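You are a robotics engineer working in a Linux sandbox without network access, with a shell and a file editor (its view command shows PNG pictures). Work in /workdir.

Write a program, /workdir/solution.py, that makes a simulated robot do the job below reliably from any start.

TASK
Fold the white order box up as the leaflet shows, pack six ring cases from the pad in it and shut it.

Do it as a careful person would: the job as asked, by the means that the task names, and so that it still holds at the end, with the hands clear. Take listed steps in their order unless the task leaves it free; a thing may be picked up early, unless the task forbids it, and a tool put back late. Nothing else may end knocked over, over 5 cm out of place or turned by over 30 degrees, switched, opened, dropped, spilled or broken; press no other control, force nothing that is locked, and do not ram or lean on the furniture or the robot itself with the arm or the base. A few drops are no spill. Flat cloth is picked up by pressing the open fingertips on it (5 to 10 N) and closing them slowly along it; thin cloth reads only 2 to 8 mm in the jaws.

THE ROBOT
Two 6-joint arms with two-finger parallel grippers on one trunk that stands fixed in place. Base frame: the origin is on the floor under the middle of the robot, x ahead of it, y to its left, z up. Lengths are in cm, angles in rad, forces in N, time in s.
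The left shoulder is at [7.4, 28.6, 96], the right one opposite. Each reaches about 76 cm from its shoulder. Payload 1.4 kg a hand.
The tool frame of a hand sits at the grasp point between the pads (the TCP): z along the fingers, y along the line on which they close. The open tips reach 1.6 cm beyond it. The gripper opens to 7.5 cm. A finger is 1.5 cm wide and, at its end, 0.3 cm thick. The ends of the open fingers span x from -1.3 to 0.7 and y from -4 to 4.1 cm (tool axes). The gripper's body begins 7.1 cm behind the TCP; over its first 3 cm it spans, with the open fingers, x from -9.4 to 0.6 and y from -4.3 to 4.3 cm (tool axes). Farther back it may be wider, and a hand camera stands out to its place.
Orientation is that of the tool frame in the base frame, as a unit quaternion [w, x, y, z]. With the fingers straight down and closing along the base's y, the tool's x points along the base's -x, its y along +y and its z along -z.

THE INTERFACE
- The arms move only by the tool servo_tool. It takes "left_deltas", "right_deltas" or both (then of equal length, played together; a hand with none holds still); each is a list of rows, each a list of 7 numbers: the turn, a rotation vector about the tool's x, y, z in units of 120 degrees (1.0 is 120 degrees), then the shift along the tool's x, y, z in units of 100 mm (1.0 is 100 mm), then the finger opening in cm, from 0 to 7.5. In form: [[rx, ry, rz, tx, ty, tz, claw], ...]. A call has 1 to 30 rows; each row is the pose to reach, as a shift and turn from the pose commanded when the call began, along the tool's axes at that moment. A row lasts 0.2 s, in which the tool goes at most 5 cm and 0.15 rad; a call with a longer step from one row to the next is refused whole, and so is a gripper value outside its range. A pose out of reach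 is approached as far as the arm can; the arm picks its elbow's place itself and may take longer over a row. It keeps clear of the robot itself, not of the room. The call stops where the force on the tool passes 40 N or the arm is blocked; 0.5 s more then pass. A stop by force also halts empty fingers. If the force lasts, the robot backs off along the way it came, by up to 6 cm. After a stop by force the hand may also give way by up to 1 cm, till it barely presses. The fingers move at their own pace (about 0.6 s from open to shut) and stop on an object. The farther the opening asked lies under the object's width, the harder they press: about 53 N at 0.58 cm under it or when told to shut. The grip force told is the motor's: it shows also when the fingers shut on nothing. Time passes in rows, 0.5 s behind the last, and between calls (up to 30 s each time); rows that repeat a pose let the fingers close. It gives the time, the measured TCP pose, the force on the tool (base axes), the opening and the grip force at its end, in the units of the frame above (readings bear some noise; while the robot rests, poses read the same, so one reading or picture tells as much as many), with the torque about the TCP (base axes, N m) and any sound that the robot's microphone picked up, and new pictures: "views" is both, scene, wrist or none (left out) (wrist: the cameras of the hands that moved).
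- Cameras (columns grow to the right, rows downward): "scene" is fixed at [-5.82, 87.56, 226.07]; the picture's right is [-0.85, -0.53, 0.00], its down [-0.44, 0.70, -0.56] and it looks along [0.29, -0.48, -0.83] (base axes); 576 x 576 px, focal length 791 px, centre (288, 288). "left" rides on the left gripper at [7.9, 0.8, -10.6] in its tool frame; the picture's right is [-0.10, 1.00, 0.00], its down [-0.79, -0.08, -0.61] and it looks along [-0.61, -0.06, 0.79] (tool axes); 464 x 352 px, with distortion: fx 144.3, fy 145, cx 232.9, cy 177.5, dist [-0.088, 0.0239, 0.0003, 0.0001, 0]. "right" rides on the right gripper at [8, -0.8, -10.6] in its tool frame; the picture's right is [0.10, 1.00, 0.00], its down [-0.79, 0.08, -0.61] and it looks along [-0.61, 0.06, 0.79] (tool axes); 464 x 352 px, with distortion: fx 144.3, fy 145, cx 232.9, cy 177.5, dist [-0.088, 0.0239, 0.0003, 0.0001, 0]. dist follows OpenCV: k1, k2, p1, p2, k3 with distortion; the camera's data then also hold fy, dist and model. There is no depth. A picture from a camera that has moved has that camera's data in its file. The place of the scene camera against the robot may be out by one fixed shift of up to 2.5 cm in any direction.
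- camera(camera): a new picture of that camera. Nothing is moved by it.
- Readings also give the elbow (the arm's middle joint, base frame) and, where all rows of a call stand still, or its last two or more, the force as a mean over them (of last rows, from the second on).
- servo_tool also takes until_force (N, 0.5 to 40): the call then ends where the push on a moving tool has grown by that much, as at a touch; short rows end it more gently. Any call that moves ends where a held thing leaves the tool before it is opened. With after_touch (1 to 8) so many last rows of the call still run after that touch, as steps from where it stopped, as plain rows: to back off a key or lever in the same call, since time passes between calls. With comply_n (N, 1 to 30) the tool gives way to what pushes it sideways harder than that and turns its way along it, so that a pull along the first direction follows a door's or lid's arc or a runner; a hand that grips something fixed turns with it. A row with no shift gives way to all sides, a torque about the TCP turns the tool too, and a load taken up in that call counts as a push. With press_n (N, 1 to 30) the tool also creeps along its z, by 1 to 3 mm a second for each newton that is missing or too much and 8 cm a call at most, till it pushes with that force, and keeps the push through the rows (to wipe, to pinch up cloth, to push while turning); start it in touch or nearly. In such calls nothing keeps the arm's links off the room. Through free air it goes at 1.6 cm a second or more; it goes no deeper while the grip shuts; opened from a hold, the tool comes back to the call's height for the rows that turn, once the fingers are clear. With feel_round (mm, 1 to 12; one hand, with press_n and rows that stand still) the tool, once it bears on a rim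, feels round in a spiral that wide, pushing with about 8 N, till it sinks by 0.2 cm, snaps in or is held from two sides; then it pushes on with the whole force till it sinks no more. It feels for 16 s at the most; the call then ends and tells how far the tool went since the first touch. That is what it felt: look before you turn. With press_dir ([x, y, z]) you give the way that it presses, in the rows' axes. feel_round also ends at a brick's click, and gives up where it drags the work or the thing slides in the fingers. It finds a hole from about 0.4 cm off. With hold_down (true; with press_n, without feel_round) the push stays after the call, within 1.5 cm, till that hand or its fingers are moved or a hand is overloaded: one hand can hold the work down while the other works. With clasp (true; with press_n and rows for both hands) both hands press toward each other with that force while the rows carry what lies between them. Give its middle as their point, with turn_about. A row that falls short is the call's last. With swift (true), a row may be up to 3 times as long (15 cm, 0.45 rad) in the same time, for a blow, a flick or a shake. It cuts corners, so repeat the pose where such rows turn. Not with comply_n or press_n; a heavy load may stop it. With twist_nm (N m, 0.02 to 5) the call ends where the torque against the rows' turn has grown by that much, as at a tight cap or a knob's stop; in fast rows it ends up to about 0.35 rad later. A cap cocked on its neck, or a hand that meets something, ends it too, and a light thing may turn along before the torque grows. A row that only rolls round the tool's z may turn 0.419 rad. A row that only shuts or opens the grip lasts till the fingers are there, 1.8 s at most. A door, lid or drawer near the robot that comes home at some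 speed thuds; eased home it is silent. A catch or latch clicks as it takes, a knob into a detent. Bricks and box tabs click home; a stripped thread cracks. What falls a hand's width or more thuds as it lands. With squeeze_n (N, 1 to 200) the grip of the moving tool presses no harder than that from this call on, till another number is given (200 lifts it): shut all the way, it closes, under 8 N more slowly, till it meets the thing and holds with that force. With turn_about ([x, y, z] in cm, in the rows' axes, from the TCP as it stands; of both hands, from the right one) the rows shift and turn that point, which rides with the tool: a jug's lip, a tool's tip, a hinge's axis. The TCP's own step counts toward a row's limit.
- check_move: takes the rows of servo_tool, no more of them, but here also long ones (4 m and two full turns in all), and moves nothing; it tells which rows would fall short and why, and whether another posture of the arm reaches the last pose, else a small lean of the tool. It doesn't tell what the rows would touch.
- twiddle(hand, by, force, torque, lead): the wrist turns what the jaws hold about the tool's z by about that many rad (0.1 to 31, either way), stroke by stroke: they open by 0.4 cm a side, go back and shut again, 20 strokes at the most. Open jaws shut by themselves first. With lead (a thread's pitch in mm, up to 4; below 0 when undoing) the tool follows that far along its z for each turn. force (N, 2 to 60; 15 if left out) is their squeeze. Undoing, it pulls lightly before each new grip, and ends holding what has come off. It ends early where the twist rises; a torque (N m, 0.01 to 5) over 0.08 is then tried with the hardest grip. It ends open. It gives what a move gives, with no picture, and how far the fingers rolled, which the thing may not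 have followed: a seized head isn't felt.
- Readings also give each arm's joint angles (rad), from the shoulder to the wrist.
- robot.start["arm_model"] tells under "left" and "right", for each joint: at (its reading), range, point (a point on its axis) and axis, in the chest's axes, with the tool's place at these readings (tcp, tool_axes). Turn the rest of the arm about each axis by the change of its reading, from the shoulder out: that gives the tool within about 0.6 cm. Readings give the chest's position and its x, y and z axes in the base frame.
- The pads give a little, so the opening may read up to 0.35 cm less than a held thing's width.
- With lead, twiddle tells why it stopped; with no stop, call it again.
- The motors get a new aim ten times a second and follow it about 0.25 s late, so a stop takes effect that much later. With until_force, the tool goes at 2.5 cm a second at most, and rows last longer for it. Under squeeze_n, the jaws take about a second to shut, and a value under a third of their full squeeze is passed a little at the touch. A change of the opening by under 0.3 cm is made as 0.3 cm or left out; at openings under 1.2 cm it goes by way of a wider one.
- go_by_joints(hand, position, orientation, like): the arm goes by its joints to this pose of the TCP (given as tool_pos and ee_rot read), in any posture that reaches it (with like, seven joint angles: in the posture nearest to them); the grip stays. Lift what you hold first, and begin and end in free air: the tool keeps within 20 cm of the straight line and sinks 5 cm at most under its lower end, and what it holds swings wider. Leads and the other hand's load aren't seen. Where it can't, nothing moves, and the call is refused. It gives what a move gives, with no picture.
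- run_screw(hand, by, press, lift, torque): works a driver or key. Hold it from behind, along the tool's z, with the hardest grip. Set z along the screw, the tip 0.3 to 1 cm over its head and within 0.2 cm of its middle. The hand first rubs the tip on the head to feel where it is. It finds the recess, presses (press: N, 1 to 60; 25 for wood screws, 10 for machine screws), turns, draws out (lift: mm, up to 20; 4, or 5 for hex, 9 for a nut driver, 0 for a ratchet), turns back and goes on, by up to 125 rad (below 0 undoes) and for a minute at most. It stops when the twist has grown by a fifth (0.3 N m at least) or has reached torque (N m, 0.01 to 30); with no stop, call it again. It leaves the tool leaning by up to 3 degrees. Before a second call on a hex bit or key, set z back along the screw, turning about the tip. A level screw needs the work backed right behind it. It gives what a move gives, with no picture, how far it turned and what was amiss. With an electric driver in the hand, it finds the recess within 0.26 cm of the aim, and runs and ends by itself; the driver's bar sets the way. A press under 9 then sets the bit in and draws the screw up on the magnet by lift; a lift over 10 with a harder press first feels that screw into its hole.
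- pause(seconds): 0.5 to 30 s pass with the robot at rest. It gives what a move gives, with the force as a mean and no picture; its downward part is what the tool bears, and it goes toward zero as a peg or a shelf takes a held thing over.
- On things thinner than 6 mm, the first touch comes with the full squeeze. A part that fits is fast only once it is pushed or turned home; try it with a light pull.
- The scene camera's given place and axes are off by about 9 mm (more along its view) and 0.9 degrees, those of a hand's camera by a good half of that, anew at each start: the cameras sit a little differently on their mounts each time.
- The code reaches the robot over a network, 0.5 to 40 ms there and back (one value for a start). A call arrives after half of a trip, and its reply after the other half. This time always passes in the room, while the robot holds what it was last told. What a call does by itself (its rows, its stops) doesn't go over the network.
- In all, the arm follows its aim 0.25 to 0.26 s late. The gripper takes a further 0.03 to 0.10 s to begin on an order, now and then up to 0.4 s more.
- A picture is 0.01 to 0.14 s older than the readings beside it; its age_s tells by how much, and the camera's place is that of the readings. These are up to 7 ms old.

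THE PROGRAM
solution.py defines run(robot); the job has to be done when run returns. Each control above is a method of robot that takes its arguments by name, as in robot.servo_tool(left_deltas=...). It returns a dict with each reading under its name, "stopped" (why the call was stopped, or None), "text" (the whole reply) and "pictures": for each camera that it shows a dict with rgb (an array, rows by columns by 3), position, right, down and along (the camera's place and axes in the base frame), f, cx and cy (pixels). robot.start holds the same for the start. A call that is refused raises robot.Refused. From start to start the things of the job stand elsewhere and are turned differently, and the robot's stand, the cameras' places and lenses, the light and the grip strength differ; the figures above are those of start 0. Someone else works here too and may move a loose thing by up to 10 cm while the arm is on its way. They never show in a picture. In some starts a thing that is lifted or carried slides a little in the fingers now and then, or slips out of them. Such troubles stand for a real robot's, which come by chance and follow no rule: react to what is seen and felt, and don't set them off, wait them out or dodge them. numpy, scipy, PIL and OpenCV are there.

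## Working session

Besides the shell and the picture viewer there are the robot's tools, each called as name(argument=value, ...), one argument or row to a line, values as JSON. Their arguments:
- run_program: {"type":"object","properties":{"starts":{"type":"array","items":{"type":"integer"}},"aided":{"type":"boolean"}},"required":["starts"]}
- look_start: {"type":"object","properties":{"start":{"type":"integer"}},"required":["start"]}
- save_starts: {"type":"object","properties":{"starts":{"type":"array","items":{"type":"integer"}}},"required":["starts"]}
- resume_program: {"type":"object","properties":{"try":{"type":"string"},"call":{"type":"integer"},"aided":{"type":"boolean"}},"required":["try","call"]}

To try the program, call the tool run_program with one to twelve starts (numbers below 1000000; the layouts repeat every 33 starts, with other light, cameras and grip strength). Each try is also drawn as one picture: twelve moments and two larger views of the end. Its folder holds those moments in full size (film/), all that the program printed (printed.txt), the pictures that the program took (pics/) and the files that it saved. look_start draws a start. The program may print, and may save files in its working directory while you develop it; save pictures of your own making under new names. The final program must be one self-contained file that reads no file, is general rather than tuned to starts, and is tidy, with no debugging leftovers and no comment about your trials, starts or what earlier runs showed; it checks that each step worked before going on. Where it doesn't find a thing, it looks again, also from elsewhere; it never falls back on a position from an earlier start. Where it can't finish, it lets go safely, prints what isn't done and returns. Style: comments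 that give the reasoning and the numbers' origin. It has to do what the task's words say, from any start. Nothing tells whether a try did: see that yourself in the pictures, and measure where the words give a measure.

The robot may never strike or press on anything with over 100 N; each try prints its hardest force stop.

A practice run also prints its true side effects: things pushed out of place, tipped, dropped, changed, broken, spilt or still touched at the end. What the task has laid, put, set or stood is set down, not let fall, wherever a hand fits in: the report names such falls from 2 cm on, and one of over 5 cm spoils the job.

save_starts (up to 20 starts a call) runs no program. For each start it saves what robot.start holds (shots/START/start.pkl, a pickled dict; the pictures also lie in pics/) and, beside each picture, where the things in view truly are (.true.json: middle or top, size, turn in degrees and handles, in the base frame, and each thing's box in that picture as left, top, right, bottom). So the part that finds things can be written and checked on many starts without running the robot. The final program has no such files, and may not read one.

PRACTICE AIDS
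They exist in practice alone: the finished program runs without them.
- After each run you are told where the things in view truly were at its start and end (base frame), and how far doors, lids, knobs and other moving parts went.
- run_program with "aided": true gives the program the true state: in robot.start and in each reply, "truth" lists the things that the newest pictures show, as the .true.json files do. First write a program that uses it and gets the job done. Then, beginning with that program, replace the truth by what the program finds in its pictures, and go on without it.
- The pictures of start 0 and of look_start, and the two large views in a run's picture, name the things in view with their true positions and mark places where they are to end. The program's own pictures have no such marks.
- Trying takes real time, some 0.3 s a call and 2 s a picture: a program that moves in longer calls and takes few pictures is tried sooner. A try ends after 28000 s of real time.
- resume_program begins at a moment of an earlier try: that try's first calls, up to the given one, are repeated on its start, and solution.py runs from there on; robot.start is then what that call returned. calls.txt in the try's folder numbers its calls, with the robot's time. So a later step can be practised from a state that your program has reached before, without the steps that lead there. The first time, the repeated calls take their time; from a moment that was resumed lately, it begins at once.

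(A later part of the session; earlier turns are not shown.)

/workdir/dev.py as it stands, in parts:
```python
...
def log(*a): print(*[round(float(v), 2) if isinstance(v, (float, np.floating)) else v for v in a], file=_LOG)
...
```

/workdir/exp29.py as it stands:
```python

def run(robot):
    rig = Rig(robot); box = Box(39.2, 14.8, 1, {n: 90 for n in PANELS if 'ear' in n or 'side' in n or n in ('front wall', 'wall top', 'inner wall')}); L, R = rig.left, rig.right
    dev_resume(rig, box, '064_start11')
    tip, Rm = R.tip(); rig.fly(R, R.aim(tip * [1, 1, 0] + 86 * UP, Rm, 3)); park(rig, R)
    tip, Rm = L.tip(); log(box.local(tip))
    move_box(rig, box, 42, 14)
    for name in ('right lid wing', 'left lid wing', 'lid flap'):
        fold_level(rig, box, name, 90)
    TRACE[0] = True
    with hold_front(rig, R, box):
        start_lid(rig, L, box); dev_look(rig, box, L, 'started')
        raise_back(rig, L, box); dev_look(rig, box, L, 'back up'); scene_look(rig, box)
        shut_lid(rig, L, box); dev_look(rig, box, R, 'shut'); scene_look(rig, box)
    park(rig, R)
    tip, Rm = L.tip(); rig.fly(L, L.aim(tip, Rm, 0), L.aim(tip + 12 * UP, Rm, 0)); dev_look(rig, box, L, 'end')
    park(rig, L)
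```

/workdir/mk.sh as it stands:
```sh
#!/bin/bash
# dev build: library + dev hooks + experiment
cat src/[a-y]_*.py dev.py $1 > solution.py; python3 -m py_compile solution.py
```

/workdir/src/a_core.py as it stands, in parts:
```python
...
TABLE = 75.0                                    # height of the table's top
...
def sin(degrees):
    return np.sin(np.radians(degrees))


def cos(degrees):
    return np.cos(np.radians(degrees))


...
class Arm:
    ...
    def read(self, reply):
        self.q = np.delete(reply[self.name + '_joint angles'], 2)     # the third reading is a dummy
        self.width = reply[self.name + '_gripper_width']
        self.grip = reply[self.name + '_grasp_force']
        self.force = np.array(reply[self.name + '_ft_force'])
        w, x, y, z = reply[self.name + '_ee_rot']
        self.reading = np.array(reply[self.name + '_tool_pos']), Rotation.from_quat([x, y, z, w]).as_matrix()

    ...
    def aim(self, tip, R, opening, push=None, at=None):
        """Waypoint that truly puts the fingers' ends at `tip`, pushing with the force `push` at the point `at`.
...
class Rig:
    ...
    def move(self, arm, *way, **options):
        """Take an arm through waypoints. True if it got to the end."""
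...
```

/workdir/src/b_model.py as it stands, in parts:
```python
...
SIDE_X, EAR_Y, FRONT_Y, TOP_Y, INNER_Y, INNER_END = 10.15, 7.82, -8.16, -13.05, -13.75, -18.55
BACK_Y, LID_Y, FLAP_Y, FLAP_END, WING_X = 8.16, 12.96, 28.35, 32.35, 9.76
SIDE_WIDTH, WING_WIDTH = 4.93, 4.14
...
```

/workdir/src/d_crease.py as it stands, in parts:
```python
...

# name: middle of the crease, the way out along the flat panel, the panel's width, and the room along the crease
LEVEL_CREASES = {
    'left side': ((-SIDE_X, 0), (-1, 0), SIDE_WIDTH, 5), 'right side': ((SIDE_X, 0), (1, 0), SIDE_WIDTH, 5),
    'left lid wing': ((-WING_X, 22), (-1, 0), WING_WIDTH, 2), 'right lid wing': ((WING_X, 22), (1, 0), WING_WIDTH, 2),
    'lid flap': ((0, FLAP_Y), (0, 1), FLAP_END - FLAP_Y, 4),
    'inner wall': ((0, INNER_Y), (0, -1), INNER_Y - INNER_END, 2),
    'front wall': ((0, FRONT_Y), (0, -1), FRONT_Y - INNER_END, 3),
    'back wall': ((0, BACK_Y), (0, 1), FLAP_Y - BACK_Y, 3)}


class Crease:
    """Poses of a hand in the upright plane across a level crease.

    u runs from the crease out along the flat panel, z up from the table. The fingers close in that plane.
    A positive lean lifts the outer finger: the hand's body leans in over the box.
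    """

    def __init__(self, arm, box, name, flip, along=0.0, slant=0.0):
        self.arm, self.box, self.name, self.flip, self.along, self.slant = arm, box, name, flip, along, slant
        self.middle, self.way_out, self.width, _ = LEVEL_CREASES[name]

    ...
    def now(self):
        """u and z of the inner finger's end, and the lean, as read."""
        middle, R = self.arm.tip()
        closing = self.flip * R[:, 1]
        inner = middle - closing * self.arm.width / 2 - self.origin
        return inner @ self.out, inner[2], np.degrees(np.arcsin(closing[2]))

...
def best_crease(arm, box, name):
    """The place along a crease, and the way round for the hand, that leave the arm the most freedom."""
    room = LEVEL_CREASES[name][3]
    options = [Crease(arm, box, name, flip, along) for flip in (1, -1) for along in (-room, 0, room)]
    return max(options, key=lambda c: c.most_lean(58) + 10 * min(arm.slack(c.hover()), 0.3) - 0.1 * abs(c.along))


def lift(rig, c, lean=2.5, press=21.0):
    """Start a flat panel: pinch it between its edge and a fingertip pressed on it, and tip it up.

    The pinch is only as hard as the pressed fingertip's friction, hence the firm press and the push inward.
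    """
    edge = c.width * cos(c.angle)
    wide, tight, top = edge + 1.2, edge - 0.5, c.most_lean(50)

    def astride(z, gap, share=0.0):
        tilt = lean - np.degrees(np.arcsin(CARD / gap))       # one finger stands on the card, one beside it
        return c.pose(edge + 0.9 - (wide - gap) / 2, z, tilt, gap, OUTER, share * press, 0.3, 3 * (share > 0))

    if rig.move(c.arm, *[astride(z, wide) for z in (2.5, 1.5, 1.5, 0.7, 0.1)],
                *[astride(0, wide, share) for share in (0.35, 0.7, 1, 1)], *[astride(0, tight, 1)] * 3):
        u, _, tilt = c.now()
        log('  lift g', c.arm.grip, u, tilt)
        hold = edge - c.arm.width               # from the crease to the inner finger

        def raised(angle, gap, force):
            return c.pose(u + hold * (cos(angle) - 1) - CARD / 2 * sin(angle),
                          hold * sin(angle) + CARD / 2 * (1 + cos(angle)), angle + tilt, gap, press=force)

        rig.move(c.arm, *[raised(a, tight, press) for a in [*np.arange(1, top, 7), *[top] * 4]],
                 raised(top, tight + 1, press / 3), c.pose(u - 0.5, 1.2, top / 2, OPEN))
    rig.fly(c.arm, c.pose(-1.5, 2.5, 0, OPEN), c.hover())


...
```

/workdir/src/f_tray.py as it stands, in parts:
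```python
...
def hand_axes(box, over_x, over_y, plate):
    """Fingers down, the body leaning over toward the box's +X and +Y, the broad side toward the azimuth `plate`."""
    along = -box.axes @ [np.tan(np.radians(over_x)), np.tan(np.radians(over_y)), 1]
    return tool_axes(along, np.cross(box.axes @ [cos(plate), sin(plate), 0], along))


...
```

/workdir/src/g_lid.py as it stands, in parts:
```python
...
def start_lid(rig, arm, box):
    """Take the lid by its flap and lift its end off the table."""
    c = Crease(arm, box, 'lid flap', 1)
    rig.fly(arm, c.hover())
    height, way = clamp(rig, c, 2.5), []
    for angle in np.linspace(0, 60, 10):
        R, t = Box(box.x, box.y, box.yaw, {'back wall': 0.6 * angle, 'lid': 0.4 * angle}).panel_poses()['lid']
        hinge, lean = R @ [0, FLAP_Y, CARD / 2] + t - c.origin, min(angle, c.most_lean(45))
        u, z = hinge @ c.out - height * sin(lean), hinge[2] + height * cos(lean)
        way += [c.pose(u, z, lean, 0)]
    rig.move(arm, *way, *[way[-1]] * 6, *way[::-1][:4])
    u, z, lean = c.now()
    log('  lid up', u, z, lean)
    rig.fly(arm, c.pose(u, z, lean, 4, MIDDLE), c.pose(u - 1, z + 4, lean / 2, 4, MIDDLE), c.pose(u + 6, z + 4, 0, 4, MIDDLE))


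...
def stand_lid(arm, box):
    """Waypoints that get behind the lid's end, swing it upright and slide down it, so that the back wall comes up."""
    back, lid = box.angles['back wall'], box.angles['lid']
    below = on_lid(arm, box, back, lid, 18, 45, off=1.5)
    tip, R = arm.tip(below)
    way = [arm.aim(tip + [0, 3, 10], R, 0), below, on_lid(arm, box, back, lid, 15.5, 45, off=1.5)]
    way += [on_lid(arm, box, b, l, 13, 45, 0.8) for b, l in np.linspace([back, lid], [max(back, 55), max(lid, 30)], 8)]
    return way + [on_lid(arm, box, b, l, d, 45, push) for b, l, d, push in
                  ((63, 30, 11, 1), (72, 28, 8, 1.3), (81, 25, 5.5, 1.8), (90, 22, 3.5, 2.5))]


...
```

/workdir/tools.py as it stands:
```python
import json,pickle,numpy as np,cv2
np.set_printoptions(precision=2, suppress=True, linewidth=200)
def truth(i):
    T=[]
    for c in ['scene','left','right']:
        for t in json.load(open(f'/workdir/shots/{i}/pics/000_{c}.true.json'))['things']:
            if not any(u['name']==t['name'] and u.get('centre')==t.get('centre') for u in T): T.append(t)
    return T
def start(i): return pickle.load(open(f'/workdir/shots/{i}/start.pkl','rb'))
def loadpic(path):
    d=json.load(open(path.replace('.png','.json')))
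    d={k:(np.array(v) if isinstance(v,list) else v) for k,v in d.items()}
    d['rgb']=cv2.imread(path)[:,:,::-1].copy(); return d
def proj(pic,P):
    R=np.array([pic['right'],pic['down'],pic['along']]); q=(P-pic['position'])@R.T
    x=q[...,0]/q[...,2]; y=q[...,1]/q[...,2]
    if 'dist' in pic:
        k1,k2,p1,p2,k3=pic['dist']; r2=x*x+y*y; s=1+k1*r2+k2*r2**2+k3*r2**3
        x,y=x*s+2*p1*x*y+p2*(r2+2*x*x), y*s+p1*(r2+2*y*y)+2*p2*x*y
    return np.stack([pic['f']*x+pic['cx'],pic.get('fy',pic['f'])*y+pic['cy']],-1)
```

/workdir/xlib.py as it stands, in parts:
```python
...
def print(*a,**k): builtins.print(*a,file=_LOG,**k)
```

```bash
cd /workdir; sed 's/?.*//' runs/072_start11/log.txt | cut -c1-200
```

```text
state from /workdir/runs/064_start11/state.pkl
   resync left [0. 0. 0. 0. 0. 0.] [-0.  0.  0.  0. -0.  0.] 286.0
   resync right [0. 0. 0. 0. 0. 0.] [-0. -0. -0.  0.  0.  0.] 287.4
resume t 287.4 box 39.2 14.8 1.0 fw=89 wt=90 iw=89 ls=89 lfe=90 lbe=90 rs=89 rfe=90 rbe=82 
[ 5.65 -7.65  9.99]
move by left side to 42.0 14.0 t 293.6 box 39.2 14.8 1.0 fw=89 wt=90 iw=89 ls=89 lfe=90 lbe=90 rs=89 rfe=90 rbe=82 
moved t 303.0 box 41.8 14.6 1.0 fw=89 wt=90 iw=89 ls=89 lfe=90 lbe=44 rs=89 rfe=90 rbe=82 
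right lid wing 1 0 lean 58 t 308.3 box 41.8 14.6 1.0 fw=89 wt=90 iw=89 ls=89 lfe=90 lbe=44 rs=89 rfe=90 rbe=82 
  lift g 7.2 -0.27 -4.14
right lid wing 1 0 lean 58 t 318.0 box 41.7 14.6 1.0 fw=89 wt=90 iw=89 ls=89 lfe=90 lbe=44 rs=89 rfe=90 rbe=82 
  lift g 11.4 -0.32 -3.44
right lid wing 1 0 lean 58 t 327.7 box 41.7 14.7 1.0 fw=89 wt=90 iw=89 ls=89 lfe=90 lbe=44 rs=89 rfe=90 rbe=82 
  lift g 8.6 -0.43 -3.55
right lid wing 1 0 lean 58 t 337.4 box 41.7 14.7 1.0 fw=89 wt=90 iw=89 ls=89 lfe=90 lbe=44 rs=89 rfe=90 rbe=82 
   STOP stopped in row 13 (left hand): the force on the tool passed its limit at 40 N (the readings are from after the stop); the commanded pose is now the measured one
   resync left [-0.01  0.    0.02 -0.02 -0.01 -0.  ] [-0.    0.    0.   -0.   -0.01 -0.  ] 342.4
right lid wing 1 0 lean 58 t 343.2 box 41.5 14.7 2.0 fw=89 wt=90 iw=89 ls=89 lfe=90 lbe=45 rs=89 rfe=90 rbe=82 
  lift g 5.2 -0.37 -4.19
right lid wing 1 0 lean 58 t 353.1 box 41.6 14.7 2.0 fw=89 wt=90 iw=89 ls=89 lfe=90 lbe=45 rs=89 rfe=90 rbe=82 
  lift g 6.0 -0.43 -3.98
right lid wing 1 0 lean 58 t 362.8 box 41.5 14.8 2.0 fw=89 wt=90 iw=89 ls=89 lfe=90 lbe=45 rs=89 rfe=90 rbe=82 
  lift g 7.1 -0.47 -4.26
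left lid wing -1 0 lean 48 t 373.5 box 41.3 14.7 3.0 fw=89 wt=90 iw=89 ls=89 lfe=90 lbe=45 rs=89 rfe=90 rbe=82 
  lift g 6.8 -0.09 -3.37
left lid wing 1 0 lean 48 t 387.2 box 41.4 14.7 2.0 fw=89 wt=90 iw=89 ls=89 lfe=90 lbe=45 llw=18 rs=89 rfe=90 rbe=82 
  r 2.85 hinge -0.2
left lid wing -1 0 lean 48 t 407.9 box 41.6 14.4 2.0 fw=89 wt=90 iw=89 ls=89 lfe=90 lbe=45 llw=87 rs=89 rfe=90 rbe=82 
  r 2.64 hinge -0.08
left lid wing -1 0 lean 48 t 424.4 box 36.1 13.8 -12.0 fw=89 wt=90 iw=89 ls=89 lfe=90 lbe=45 llw=94 rs=89 rfe=90 rbe=82 
lid flap 1 0 lean 58 t 427.0 box 36.1 13.8 -12.0 fw=89 wt=90 iw=89 ls=89 lfe=90 lbe=45 llw=94 rs=89 rfe=90 rbe=82 
  lift g 11.8 -0.11 -3.36
lid flap 1 0 lean 58 t 436.6 box 36.0 13.5 -12.0 fw=89 wt=90 iw=89 lf=20 ls=89 lfe=90 lbe=45 llw=94 rs=89 rfe=90 rbe=81 
  r 2.64 hinge -0.21
lid flap 1 0 lean 58 t 452.8 box 35.8 13.4 -12.0 fw=89 wt=90 iw=89 lf=87 ls=89 lfe=90 lbe=45 llw=94 rs=89 rfe=90 rbe=81 
  r 2.5 hinge -0.2
lid flap 1 0 lean 58 t 469.2 box 35.7 13.3 -12.0 fw=89 wt=90 iw=89 lf=88 ls=89 lfe=90 lbe=45 llw=94 rs=89 rfe=90 rbe=81 
   resync right [ 0.   -0.01 -0.01  0.01  0.    0.  ] [-0.   -0.   -0.    0.01  0.    0.  ] 472.9
  lid up -4.66 13.33 41.11
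started t 488.4 box 35.6 13.3 -11.0 fw=89 wt=90 iw=89 l=14 lf=88 ls=89 lfe=90 lbe=45 llw=94 rs=89 rfe=90 rbe=81 
```

View /workdir/runs/072_start11/film.png

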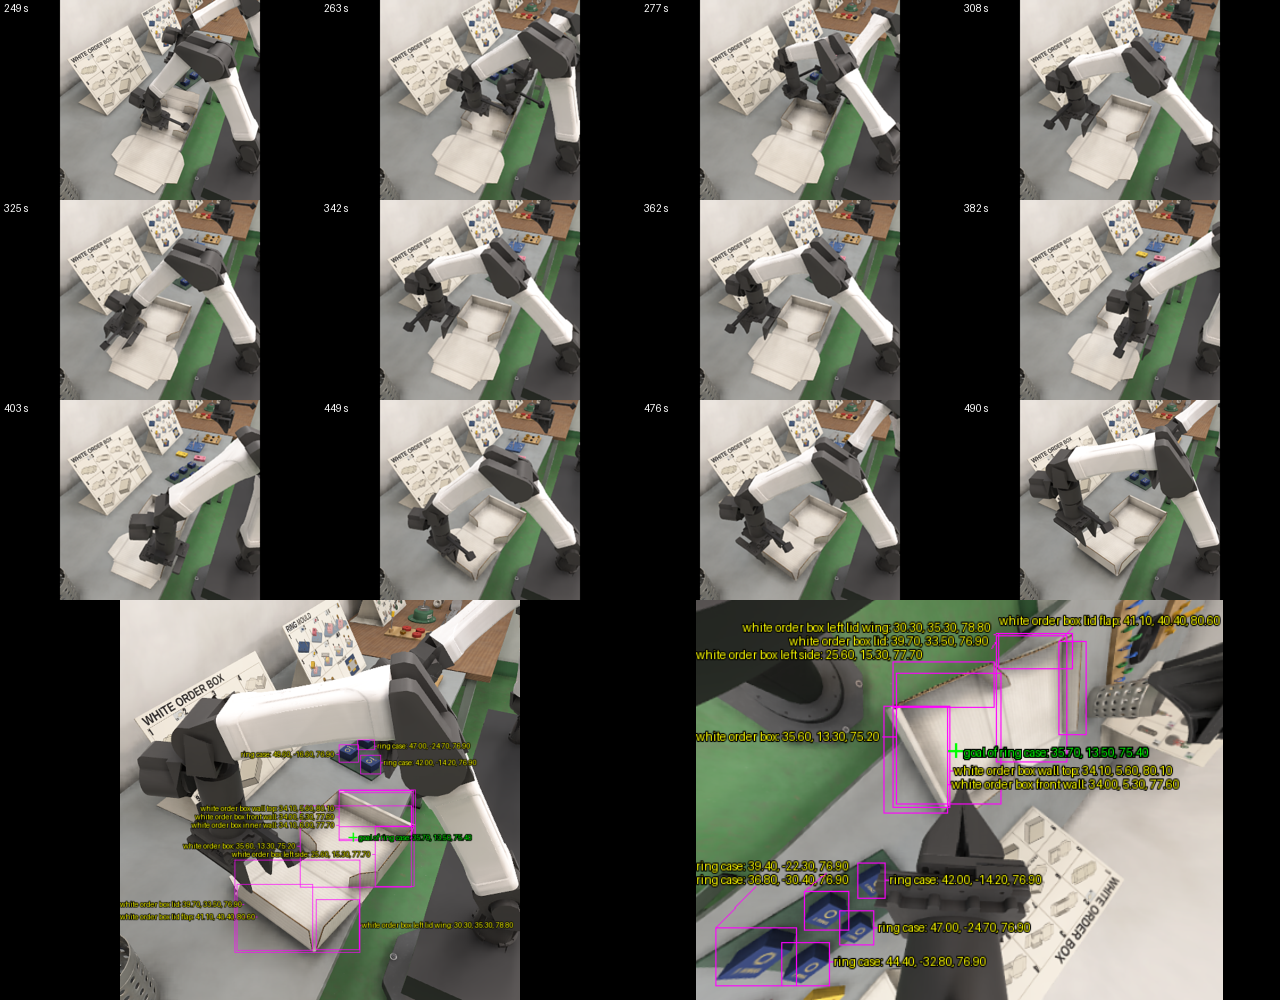

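```bash
cd /workdir && python3 - <<'E'
import glob,re
rows=[]
for f in sorted(glob.glob('runs/0[4-7]*/log.txt')):
    L=open(f).read().split('\n')
    for i,l in enumerate(L):
        if l.startswith('  lift g'):
            j=i-1
            while j>=0 and (' t ' not in L[j] or L[j].startswith(' ')): j-=1
            k=i+1
            while k<len(L) and (' t ' not in L[k] or L[k].startswith(' ')): k+=1
            if j<0 or k>=len(L): continue
            m=re.search('(left side|right side|left lid wing|right lid wing|lid flap|inner wall)',L[j])
            if not m: continue
            n=m[1]; ab=''.join(w[0] for w in n.split())
            g=lambda s:(lambda m:int(m[1]) if m else 0)(re.search(r' '+ab+r'=(-?\d+)',s))
            b=lambda s:[float(v) for v in re.search(r'box (\S+) (\S+) (\S+)',s).groups()]
            if g(L[j])<3: rows.append((ab,f[5:16],l[9:],b(L[j]),g(L[k]),round(b(L[k])[0]-b(L[j])[0],1)))
seen=set()
for r in sorted(rows):
    key=(r[0],r[1][4:],r[2])
    if key in seen: continue
    seen.add(key); print(*r)
E
```

```text
iw 064_start11 6.1 -0.03 -2.28 [38.9, 14.4, 1.0] 17 0.0
iw 064_start6/ 16.2 -0.18 -2.7 [39.7, 26.5, 1.0] 20 -0.1
iw 071_start11 10.8 -0.01 -2.49 [40.1, 13.7, 1.0] 17 0.1
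iw 071_start19 10.4 -0.24 -2.95 [41.8, 21.3, 0.0] 20 0.1
lf 072_start11 11.8 -0.11 -3.36 [36.1, 13.8, -12.0] 20 -0.1
llw 071_start11 0.1 1.45 -0.81 [37.7, 14.9, 2.0] 0 -0.4
llw 072_start11 6.8 -0.09 -3.37 [41.3, 14.7, 3.0] 18 0.1
ls 043_start0/ 13.8 0.02 -1.89 [51.7, 14.9, 22.0] 12 0.2
ls 043_start23 10.9 -0.04 -2.7 [42.6, 5.2, 20.0] 10 0.2
ls 043_start6/ 15.6 -0.17 -2.42 [43.8, 23.0, -12.0] 11 0.3
ls 048_start0/ 14.0 -0.04 -2.15 [51.7, 14.9, 22.0] 12 0.2
ls 049_start0/ 13.5 0.08 -2.15 [51.7, 14.9, 22.0] 12 0.2
ls 050_start0/ 13.9 0.12 -1.78 [51.7, 14.9, 22.0] 12 0.1
ls 051_start0/ 11.8 -0.04 -2.32 [51.7, 14.9, 22.0] 12 0.3
ls 052_start11 14.8 -0.06 -2.14 [46.7, 11.7, 11.0] 14 0.3
ls 052_start6/ 14.0 -0.0 -2.24 [44.3, 23.0, -11.0] 12 0.4
ls 064_start11 14.5 -0.0 -2.11 [46.7, 11.7, 11.0] 12 0.3
ls 064_start6/ 13.7 -0.09 -2.04 [44.2, 23.0, -11.0] 13 0.4
ls 071_start11 7.0 0.0 -2.46 [46.7, 11.7, 11.0] 11 0.3
ls 071_start13 17.6 -0.26 -2.41 [49.3, 8.0, 1.0] 7 0.3
ls 071_start19 12.5 0.08 -2.18 [39.2, 27.5, -16.0] 0 0.2
ls 071_start19 16.1 0.02 -2.21 [38.9, 27.6, -16.0] 0 0.3
ls 071_start19 20.8 0.04 -2.32 [40.7, 27.2, -15.0] 18 0.3
rlw 071_start11 10.0 -0.41 -3.97 [39.9, 14.7, 1.0] 19 0.1
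rlw 071_start11 6.8 -0.57 -4.25 [40.3, 14.8, -1.0] 0 -0.1
rlw 071_start11 9.2 -0.41 -4.12 [40.2, 14.9, 0.0] 0 -0.1
rlw 072_start11 11.4 -0.32 -3.44 [41.7, 14.6, 1.0] 0 0.0
rlw 072_start11 5.2 -0.37 -4.19 [41.5, 14.7, 2.0] 0 0.1
rlw 072_start11 6.0 -0.43 -3.98 [41.6, 14.7, 2.0] 0 -0.1
rlw 072_start11 7.1 -0.47 -4.26 [41.5, 14.8, 2.0] 0 -0.2
rlw 072_start11 7.2 -0.27 -4.14 [41.8, 14.6, 1.0] 0 -0.1
rlw 072_start11 8.6 -0.43 -3.55 [41.7, 14.7, 1.0] 0 0.0
rs 043_start0/ 15.6 -0.22 -2.55 [41.4, 13.8, -1.0] 12 -0.4
rs 043_start23 20.7 -0.49 -3.29 [41.5, 13.7, 0.0] 13 -0.4
rs 043_start6/ 15.2 -0.66 -3.58 [41.5, 26.4, 1.0] 12 -0.4
rs 048_start0/ 12.7 0.13 -1.76 [43.0, 14.1, -1.0] 0 -0.6
rs 048_start0/ 8.7 -0.02 -2.33 [41.8, 14.2, -2.0] 9 -0.6
rs 049_start0/ 0.1 0.26 -1.4 [42.9, 14.4, 1.0] 0 -0.1
rs 049_start0/ 0.1 0.44 -1.29 [42.9, 14.4, 1.0] 0 0.0
rs 049_start0/ 0.2 0.34 -1.31 [43.1, 14.4, 1.0] 0 0.0
rs 049_start0/ 0.4 0.4 -1.19 [43.0, 14.4, 1.0] 0 -0.1
rs 049_start0/ 2.2 0.51 -1.2 [43.1, 14.4, 1.0] 0 -0.1
rs 049_start0/ 2.6 0.25 -1.12 [43.0, 14.4, 1.0] 0 0.0
rs 052_start11 14.9 -0.25 -2.46 [39.9, 14.4, 1.0] 19 -0.2
rs 052_start6/ 12.3 -0.49 -3.27 [37.7, 26.5, 0.0] 21 -0.2
rs 064_start11 10.3 -0.21 -2.84 [39.9, 14.1, 2.0] 19 -0.3
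rs 064_start6/ 15.8 -0.66 -3.58 [39.3, 26.7, 2.0] 20 -0.2
rs 071_start11 10.4 -0.22 -2.36 [40.8, 13.9, 1.0] 17 -0.2
rs 071_start19 11.2 -0.67 -3.82 [42.4, 21.3, 1.0] 19 -0.3
```

```bash
cd /workdir && python3 - <<'E'
s=open('src/d_crease.py').read()
a=s.index("# name: middle of the crease")
b=s.index("class Crease:")
s=s[:a]+'''# name: middle of the crease, the way out along the flat panel, the panel's width
LEVEL_CREASES = {
    'left side': ((-SIDE_X, 0), (-1, 0), SIDE_WIDTH), 'right side': ((SIDE_X, 0), (1, 0), SIDE_WIDTH),
    'left lid wing': ((-WING_X, 22), (-1, 0), WING_WIDTH), 'right lid wing': ((WING_X, 22), (1, 0), WING_WIDTH),
    'lid flap': ((0, FLAP_Y), (0, 1), FLAP_END - FLAP_Y),
    'inner wall': ((0, INNER_Y), (0, -1), INNER_Y - INNER_END),
    'front wall': ((0, FRONT_Y), (0, -1), FRONT_Y - INNER_END)}


'''+s[b:]
s=s.replace("self.middle, self.way_out, self.width, _ = LEVEL_CREASES[name]","self.middle, self.way_out, self.width = LEVEL_CREASES[name]")
s=s.replace('''    room = LEVEL_CREASES[name][3]
    options = [Crease(arm, box, name, flip, along) for flip in (1, -1) for along in (-room, 0, room)]
''','''    # A finger widens to 10 cm on one side. Between standing ears or wings the hand keeps to the other side.
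    if name == 'lid flap' or 'side' in name and box.angles[name.replace('side', 'back ear')] > 30:
        shifts = (3.5,)
    else:
        shifts = (-5, 0, 5) if 'side' in name else (-2, 0, 2)
    options = [Crease(arm, box, name, flip, flip * shift) for flip in (1, -1) for shift in shifts]
''')
s=s.replace('''        log('  lift g', c.arm.grip, u, tilt)
''','''        log('  lift g', c.arm.grip, u, tilt, c.arm.width)
        if c.arm.grip < 10:                     # the inner fingertip has not caught in the crease yet
            tight -= 0.3
            rig.move(c.arm, *[astride(0, tight, 1)] * 2)
            u, _, tilt = c.now()
            log('  lift again g', c.arm.grip, u, tilt, c.arm.width)
''')
open('src/d_crease.py','w').write(s)
s=open('src/g_lid.py').read()
s=s.replace("c = Crease(arm, box, 'lid flap', 1)","c = best_crease(arm, box, 'lid flap')")
s=s.replace("way = [arm.aim(tip + [0, 3, 10], R, 0), below,","way = [arm.aim(tip * [1, 1, 0] + [0, 3, TABLE + 12], hand_axes(box, -22, 25, 0), 0), below,")
open('src/g_lid.py','w').write(s)
E
sed -i "s/        fold_level(rig, box, name, 90)/        fold_level(rig, box, name, 84); move_box(rig, box, 42, 14) if abs(box.x - 42) > 2 else 0/" exp29.py
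./mk.sh exp29.py; V=1 POSE=42,14,0,85 python3 mock.py 11 2>&1 | tail -20
```

```text
11 calls 143 t 272.7
```

resume_program(
  try="runs/068_start11",
  call=147,
  aided=true,
)

```text
start 11: the program ran to its end; ended at 509 s after 130 calls; force stops 4, the hardest at 40 N; side effects: none; picture: runs/073_start11/film.png
truly, at the start (base frame, cm): white order box middle [46.7, 11.7, 75.1], turned 11.0 degrees; ring case middle [47.0, -24.7, 76.9], turned -17.0 degrees; white order box inside top [46.6, 11.8, 75.3], turned 11.0 degrees; ring case middle [44.4, -32.8, 76.9], turned -22.0 degrees; ring case middle [49.6, -16.6, 76.9], turned -14.0 degrees; ring case middle [42.0, -14.2, 76.9], turned -21.0 degrees; ring case middle [36.8, -30.4, 76.9], turned -15.0 degrees; ring case middle [39.4, -22.3, 76.9], turned -13.0 degrees; white order box left front ear middle [36.4, -1.3, 75.1], turned to -0.0 degrees (shut 90.0, open 0.0); white order box left side middle [34.3, 9.2, 75.1], turned to 0.0 degrees (shut 90.0, open 0.0); white order box left back ear middle [32.2, 19.6, 75.1], turned to 0.0 degrees (shut 90.0, open 0.0); white order box front wall middle [48.7, 1.3, 75.1], turned to -0.0 degrees (shut 90.0, open 0.0); white order box wall top middle [49.3, -1.5, 75.1], turned to 0.0 degrees (shut 90.0, open 0.0); white order box inner wall middle [49.8, -4.2, 75.1], turned to 0.0 degrees (shut 90.0, open 0.0); pad middle [43.2, -23.5, 75.3], turned -18.0 degrees; white order box back wall middle [44.6, 22.1, 75.1], turned to -0.0 degrees (shut 90.0, open 0.0)
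truly, at the end (base frame, cm): white order box middle [44.7, 12.7, 75.1], turned -8.0 degrees; ring case middle [47.0, -24.7, 76.9], turned -17.0 degrees; white order box inside top [44.7, 12.9, 75.3], turned -8.0 degrees; ring case middle [44.4, -32.8, 76.9], turned -22.0 degrees; ring case middle [49.6, -16.6, 76.9], turned -14.0 degrees; ring case middle [42.0, -14.2, 76.9], turned -21.0 degrees; ring case middle [36.8, -30.4, 76.9], turned -15.0 degrees; ring case middle [39.4, -22.3, 76.9], turned -13.0 degrees; white order box left lid wing middle [36.3, 34.9, 77.6], turned to 17.3 degrees (shut 90.0, open 0.0); white order box lid flap middle [48.6, 40.3, 80.5], turned to 84.8 degrees (shut 90.0, open 0.0); pink mould half middle [42.5, -45.0, 75.8], turned -84.0 degrees; white order box left back ear middle [38.5, 21.6, 77.6], turned to 88.7 degrees (shut 90.0, open 0.0); white order box lid middle [47.6, 33.1, 77.0], turned to 7.4 degrees (shut 90.0, open 0.0); pad middle [43.2, -23.5, 75.3], turned -18.0 degrees; white order box left side middle [34.6, 14.2, 77.6], turned to 89.4 degrees (shut 90.0, open 0.0); white order box back wall middle [46.2, 23.3, 75.3], turned to 3.8 degrees (shut 90.0, open 0.0)
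truly, parts that move: white order box left front ear turns from 90 (shut) to 0 (open) degrees: -0 at the start, -0 to 89.6 on the way, 89.6 at the end; white order box left side turns from 90 (shut) to 0 (open) degrees: 0 at the start, 0 to 89.6 on the way, 89.4 at the end; white order box left back ear turns from 90 (shut) to 0 (open) degrees: 0 at the start, 0 to 89.6 on the way, 88.7 at the end; white order box front wall turns from 90 (shut) to 0 (open) degrees: -0 at the start, -0 to 89.4 on the way, 89.4 at the end; white order box wall top turns from 90 (shut) to 0 (open) degrees: 0 at the start, 0 to 90.1 on the way, 89.9 at the end; white order box inner wall turns from 90 (shut) to 0 (open) degrees: 0 at the start, 0 to 89.3 on the way, 89.3 at the end; white order box back wall turns from 90 (shut) to 0 (open) degrees: -0 at the start, -1 to 3.8 on the way, 3.8 at the end; white order box right side turns from 90 (shut) to 0 (open) degrees: 89.4 at the start, 89.3 to 89.4 on the way, 89.3 at the end
```

```bash
cd /workdir; sed 's/?.*//; s/fw=89 wt=90 iw=89//; s/ls=89 lfe=90//; s/rs=89 rfe=90//' runs/073_start11/log.txt | cut -c1-180
```

```text
state from /workdir/runs/064_start11/state.pkl
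   resync left [0. 0. 0. 0. 0. 0.] [-0.  0.  0.  0. -0.  0.] 286.0
   resync right [0. 0. 0. 0. 0. 0.] [-0. -0. -0.  0.  0.  0.] 287.4
resume t 287.4 box 39.2 14.8 1.0   lbe=90  rbe=82 
[ 5.61 -7.63 10.  ]
move by left side to 42.0 14.0 t 296.1 box 39.2 14.8 1.0   lbe=90  rbe=82 
moved t 305.5 box 41.9 13.9 0.0  ls=90 lfe=90 lbe=90  rbe=82 
right lid wing 1 0 lean 58 t 307.7 box 41.9 13.9 0.0  ls=90 lfe=90 lbe=90  rbe=82 
  lift g 1.5 -0.39 -4.56 3.67
  lift again g 14.2 -0.29 -4.62 3.64
right lid wing 1 0 lean 58 t 318.3 box 42.0 13.9 1.0  ls=90 lfe=90 lbe=90  rbe=82 
  lift g 9.1 -0.33 -3.57 3.78
  lift again g 14.7 -0.12 -3.97 3.56
right lid wing 1 0 lean 58 t 329.0 box 42.0 13.9 1.0  ls=90 lfe=90 lbe=90  rbe=82 
  lift g 4.6 -0.42 -3.92 3.74
  lift again g 16.1 -0.36 -4.67 3.6
right lid wing 1 0 lean 58 t 339.6 box 42.1 14.0 1.0  ls=90 lfe=90 lbe=89  rbe=82 rlw=19 
  r 2.78 hinge 0.21
right lid wing 1 0 lean 58 t 357.0 box 42.1 14.3 2.0  ls=90 lfe=90 lbe=89  rbe=82 rlw=87 
left lid wing 1 0 lean 46 t 362.3 box 42.1 14.3 2.0  ls=90 lfe=90 lbe=89  rbe=82 rlw=87 
   STOP stopped in row 12 (left hand): the force on the tool passed its limit at 40 N (the readings are from after the stop); the commanded pose is now the measured one
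   resync left [-0.    0.02  0.01 -0.03  0.01  0.01] [-0.    0.01  0.01 -0.01 -0.   -0.  ] 367.1
left lid wing 1 0 lean 46 t 368.0 box 42.4 14.2 1.0  ls=90 lfe=90 lbe=89  rbe=82 rlw=87 
  lift g 9.6 -0.02 -2.94 3.82
  lift again g 12.9 0.17 -3.32 3.53
left lid wing -1 0 lean 46 t 382.5 box 42.5 14.1 0.0  ls=90 lfe=90 lbe=89  rbe=82 rlw=87 
  lift g 2.8 -0.04 -3.05 3.67
  lift again g 13.1 -0.06 -3.68 3.6
left lid wing 1 0 lean 44 t 397.1 box 42.8 14.0 -1.0  ls=90 lfe=90 lbe=89  rbe=82 rlw=87 
  lift g 8.5 0.04 -3.08 3.82
  lift again g 14.5 0.3 -3.24 3.56
left lid wing -1 0 lean 44 t 411.4 box 42.9 14.0 -1.0  ls=90 lfe=90 lbe=89  rbe=82 rlw=87 
   STOP stopped in row 12 (left hand): the force on the tool passed its limit at 40 N (the readings are from after the stop); the commanded pose is now the measured one
   resync left [-0.    0.01  0.02 -0.02 -0.01 -0.01] [-0.    0.    0.01 -0.   -0.   -0.  ] 416.2
left lid wing -1 0 lean 44 t 417.0 box 43.1 13.9 -2.0  ls=90 lfe=90 lbe=89  rbe=82 rlw=87 
  lift g 9.4 -0.23 -3.28 3.82
  lift again g 14.7 -0.01 -3.66 3.56
left lid wing -1 0 lean 42 t 427.1 box 43.3 13.8 -3.0  ls=90 lfe=90 lbe=89 llw=16  rbe=82 rlw=87 
   STOP stopped in row 12 (left hand): the force on the tool passed its limit at 40 N (the readings are from after the stop); the commanded pose is now the measured one
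   resync left [-0.01  0.01  0.01 -0.01 -0.01 -0.01] [-0.    0.01  0.   -0.   -0.01 -0.01] 431.8
lid flap 1 3 lean 58 t 434.7 box 43.6 13.8 -3.0  ls=90 lfe=90 lbe=89 llw=17  rbe=82 rlw=87 
  lift g 16.5 -0.03 -3.09 3.78
lid flap 1 3 lean 58 t 444.6 box 43.6 13.5 -4.0  lf=20 ls=90 lfe=90 lbe=89 llw=17  rbe=82 rlw=87 
  r 2.6 hinge -0.33
lid flap 1 3 lean 58 t 460.8 box 43.2 13.4 -4.0  lf=85 ls=90 lfe=90 lbe=89 llw=17  rbe=81 rlw=87 
   resync right [-0.   -0.   -0.    0.01  0.   -0.  ] [ 0.   -0.   -0.    0.01  0.   -0.  ] 464.3
  lid up -4.73 13.58 42.18
started t 479.1 box 43.1 13.5 -3.0  l=6 lf=85 ls=90 lfe=90 lbe=89 llw=17  rbe=81 rlw=87 
   STOP stopped in row 4 (left hand): the force on the tool passed its limit at 40 N (the readings are from after the stop); the commanded pose is now the measured one
     [ 0.6 32.6  4.6] w 0.0 g 0.0 F [1. 1. 0.]  mv [0. 0.] 0.0 
   resync left [ 0.01  0.01  0.01 -0.01  0.    0.01] [-0.    0.01  0.   -0.    0.    0.  ] 486.3
back up t 486.3 box 43.1 10.6 -6.0  l=7 lf=85 ls=90 lfe=90 lbe=89 llw=17  rbe=81 rlw=87 
 t 486.3 box 43.1 10.6 -6.0  l=7 lf=85 ls=90 lfe=90 lbe=89 llw=17  rbe=81 rlw=87 
   STOP stopped in row 4 (left hand): the arm was blocked; the commanded pose is now the measured one
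     [-0.4  6.5  8.4] w 0.0 g 0.1 F [ 3.  0. -1.] bw=2 mv [ 0.4 -0.3] -3.0 
     [-0.7  5.9  8.2] w 0.0 g 0.0 F [1. 1. 1.] bw=2 mv [ 0.4 -0.3] -3.0 
     [-1.   5.2  7.7] w 0.0 g 0.0 F [ 2.  2. -1.] bw=2 mv [ 0.4 -0.3] -3.0 
     [-1.3  4.9  7.1] w 0.0 g 0.1 F [2. 0. 0.] bw=2 mv [ 0.4 -0.3] -3.0 
     [-1.3  4.8  6.3] w 0.0 g 0.1 F [0. 0. 1.] bw=2 mv [ 0.4 -0.3] -3.0 
     [-1.4  5.1  5.8] w 0.0 g 0.0 F [0. 1. 0.] bw=2 mv [ 0.4 -0.3] -3.0 
     [-1.5  5.5  5.2] w 0.0 g 0.2 F [-1.  0. -0.] bw=2 mv [ 0.4 -0.3] -3.0 
     [-1.8  5.4  4.6] w 0.0 g 0.0 F [-0. -0. -1.] bw=2 mv [ 0.4 -0.3] -3.0 
     [-2.2  5.2  3.8] w 0.0 g 0.1 F [ 2.  0. -0.] bw=2 mv [ 0.4 -0.3] -3.0 
     [-2.9  4.4  3.3] w 0.0 g 0.1 F [0. 0. 1.] bw=2 mv [ 0.4 -0.3] -3.0 
     [-3.6  3.2  3. ] w 0.0 g 0.0 F [1. 0. 0.] bw=2 mv [ 0.4 -0.3] -3.0 
     [-4.4  2.3  2.4] w 0.0 g 0.1 F [ 1. -0. -0.] bw=2 mv [ 0.4 -0.3] -3.0 
     [-5.7  1.7  1.6] w 0.0 g 0.1 F [1. 1. 1.] bw=2 mv [ 0.4 -0.3] -3.0 
shut t 499.9 box 43.5 10.3 -9.0  bw=2 l=7 lf=85  lbe=89 llw=17  rbe=81 rlw=87 
 t 499.9 box 43.5 10.3 -9.0  bw=2 l=7 lf=85  lbe=89 llw=17  rbe=81 rlw=87 
   resync right [ 0.01  0.01  0.01 -0.    0.02  0.  ] [ 0.    0.01  0.   -0.    0.01  0.  ] 502.4
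   resync left [-0.    0.    0.01  0.01 -0.01  0.  ] [-0.    0.    0.01  0.   -0.01  0.  ] 507.2
end t 507.2 box 44.7 12.7 -8.0  bw=4 l=7 lf=85  lbe=89 llw=17  rbe=81 rlw=87 
```

```bash
cd /workdir && python3 - <<'E'
import tools,numpy as np
seen={}
for i in range(33):
    T=tools.truth(i)
    b=[t for t in T if t['name']=='white order box'][0]
    a=np.radians(b['yaw']); R=np.array([[np.cos(a),-np.sin(a)],[np.sin(a),np.cos(a)]])
    for t in T:
        if t['name'].startswith('white order box '):
            seen.setdefault(t['name'][16:],[]).append(((np.array(t.get('centre',t.get('top'))[:2])-b['centre'][:2])@R,t))
for n,v in seen.items():
    print(n,len(v),np.median([x[0] for x in v],0).round(2),{k:w for k,w in v[0][1].items() if k not in('name','box','centre')})
E
```

```text
inside 33 [-0.01  0.19] {'top': [51.6, 15.0, 75.3], 'size': [17.6, 12.6], 'yaw': 22.0}
left side 29 [-12.6    0.01] {'moves': 'turns', 'axis': [-0.37, 0.93, 0.0], 'pivot': [42.3, 11.1, 75.1], 'now': 0.0, 'shut_open': [90.0, 0.0]}
left back ear 25 [-12.62  10.59] {'handles': [[36.2, 22.3, 75.1]], 'moves': 'turns', 'axis': [0.93, 0.37, 0.0], 'pivot': [37.0, 17.4, 75.1], 'now': 0.0, 'shut_open': [90.0, 0.0]}
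left front ear 32 [-12.6  -10.73] {'handles': [[45.8, -1.5, 75.1]], 'moves': 'turns', 'axis': [-0.93, -0.37, 0.0], 'pivot': [42.8, 2.9, 75.1], 'now': -0.0, 'shut_open': [90.0, 0.0]}
left lid wing 7 [-11.57  21.06] {'handles': [[31.3, 30.6, 75.1]], 'moves': 'turns', 'axis': [-0.37, 0.93, 0.0], 'pivot': [34.9, 30.5, 75.1], 'now': 0.0, 'shut_open': [90.0, 0.0]}
front wall 30 [  0.   -10.62] {'moves': 'turns', 'axis': [-0.93, -0.37, 0.0], 'pivot': [54.7, 7.3, 75.1], 'now': -0.0, 'shut_open': [90.0, 0.0]}
back wall 16 [-0.01 10.61] {'moves': 'turns', 'axis': [0.93, 0.37, 0.0], 'pivot': [48.6, 22.5, 75.1], 'now': -0.0, 'shut_open': [90.0, 0.0]}
wall top 27 [ -0.   -13.43] {'moves': 'turns', 'axis': [-0.93, -0.37, 0.0], 'pivot': [56.6, 2.8, 75.1], 'now': 0.0, 'shut_open': [90.0, 0.0]}
inner wall 22 [ -0.01 -16.15] {'handles': [[40.3, 0.9, 75.1]], 'moves': 'turns', 'axis': [-0.98, 0.19, 0.0], 'pivot': [41.1, 4.8, 75.1], 'now': 0.0, 'shut_open': [90.0, 0.0]}
right front ear 4 [ 12.56 -10.76] {'handles': [[52.1, 1.4, 75.1]], 'moves': 'turns', 'axis': [-0.99, 0.14, 0.0], 'pivot': [53.3, 6.5, 75.1], 'now': -0.0, 'shut_open': [90.0, 0.0]}
right back ear 1 [12.69 10.54] {'handles': [[40.6, -0.7, 75.1]], 'moves': 'turns', 'axis': [-0.99, -0.13, 0.0], 'pivot': [39.5, 4.0, 75.1], 'now': 0.0, 'shut_open': [90.0, 0.0]}
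right side 2 [12.62 -0.03] {'moves': 'turns', 'axis': [-0.13, 0.99, 0.0], 'pivot': [40.9, 12.1, 75.1], 'now': 0.0, 'shut_open': [90.0, 0.0]}
right lid wing 1 [11.73 20.97] {'handles': [[41.1, -10.2, 75.1]], 'moves': 'turns', 'axis': [-0.13, 0.99, 0.0], 'pivot': [44.1, -8.4, 75.1], 'now': 0.0, 'shut_open': [90.0, 0.0]}
lid 2 [ 0.   20.66] {'moves': 'turns', 'axis': [-0.99, -0.13, 0.0], 'pivot': [52.7, 0.6, 75.1], 'now': -0.0, 'shut_open': [90.0, 0.0]}
```

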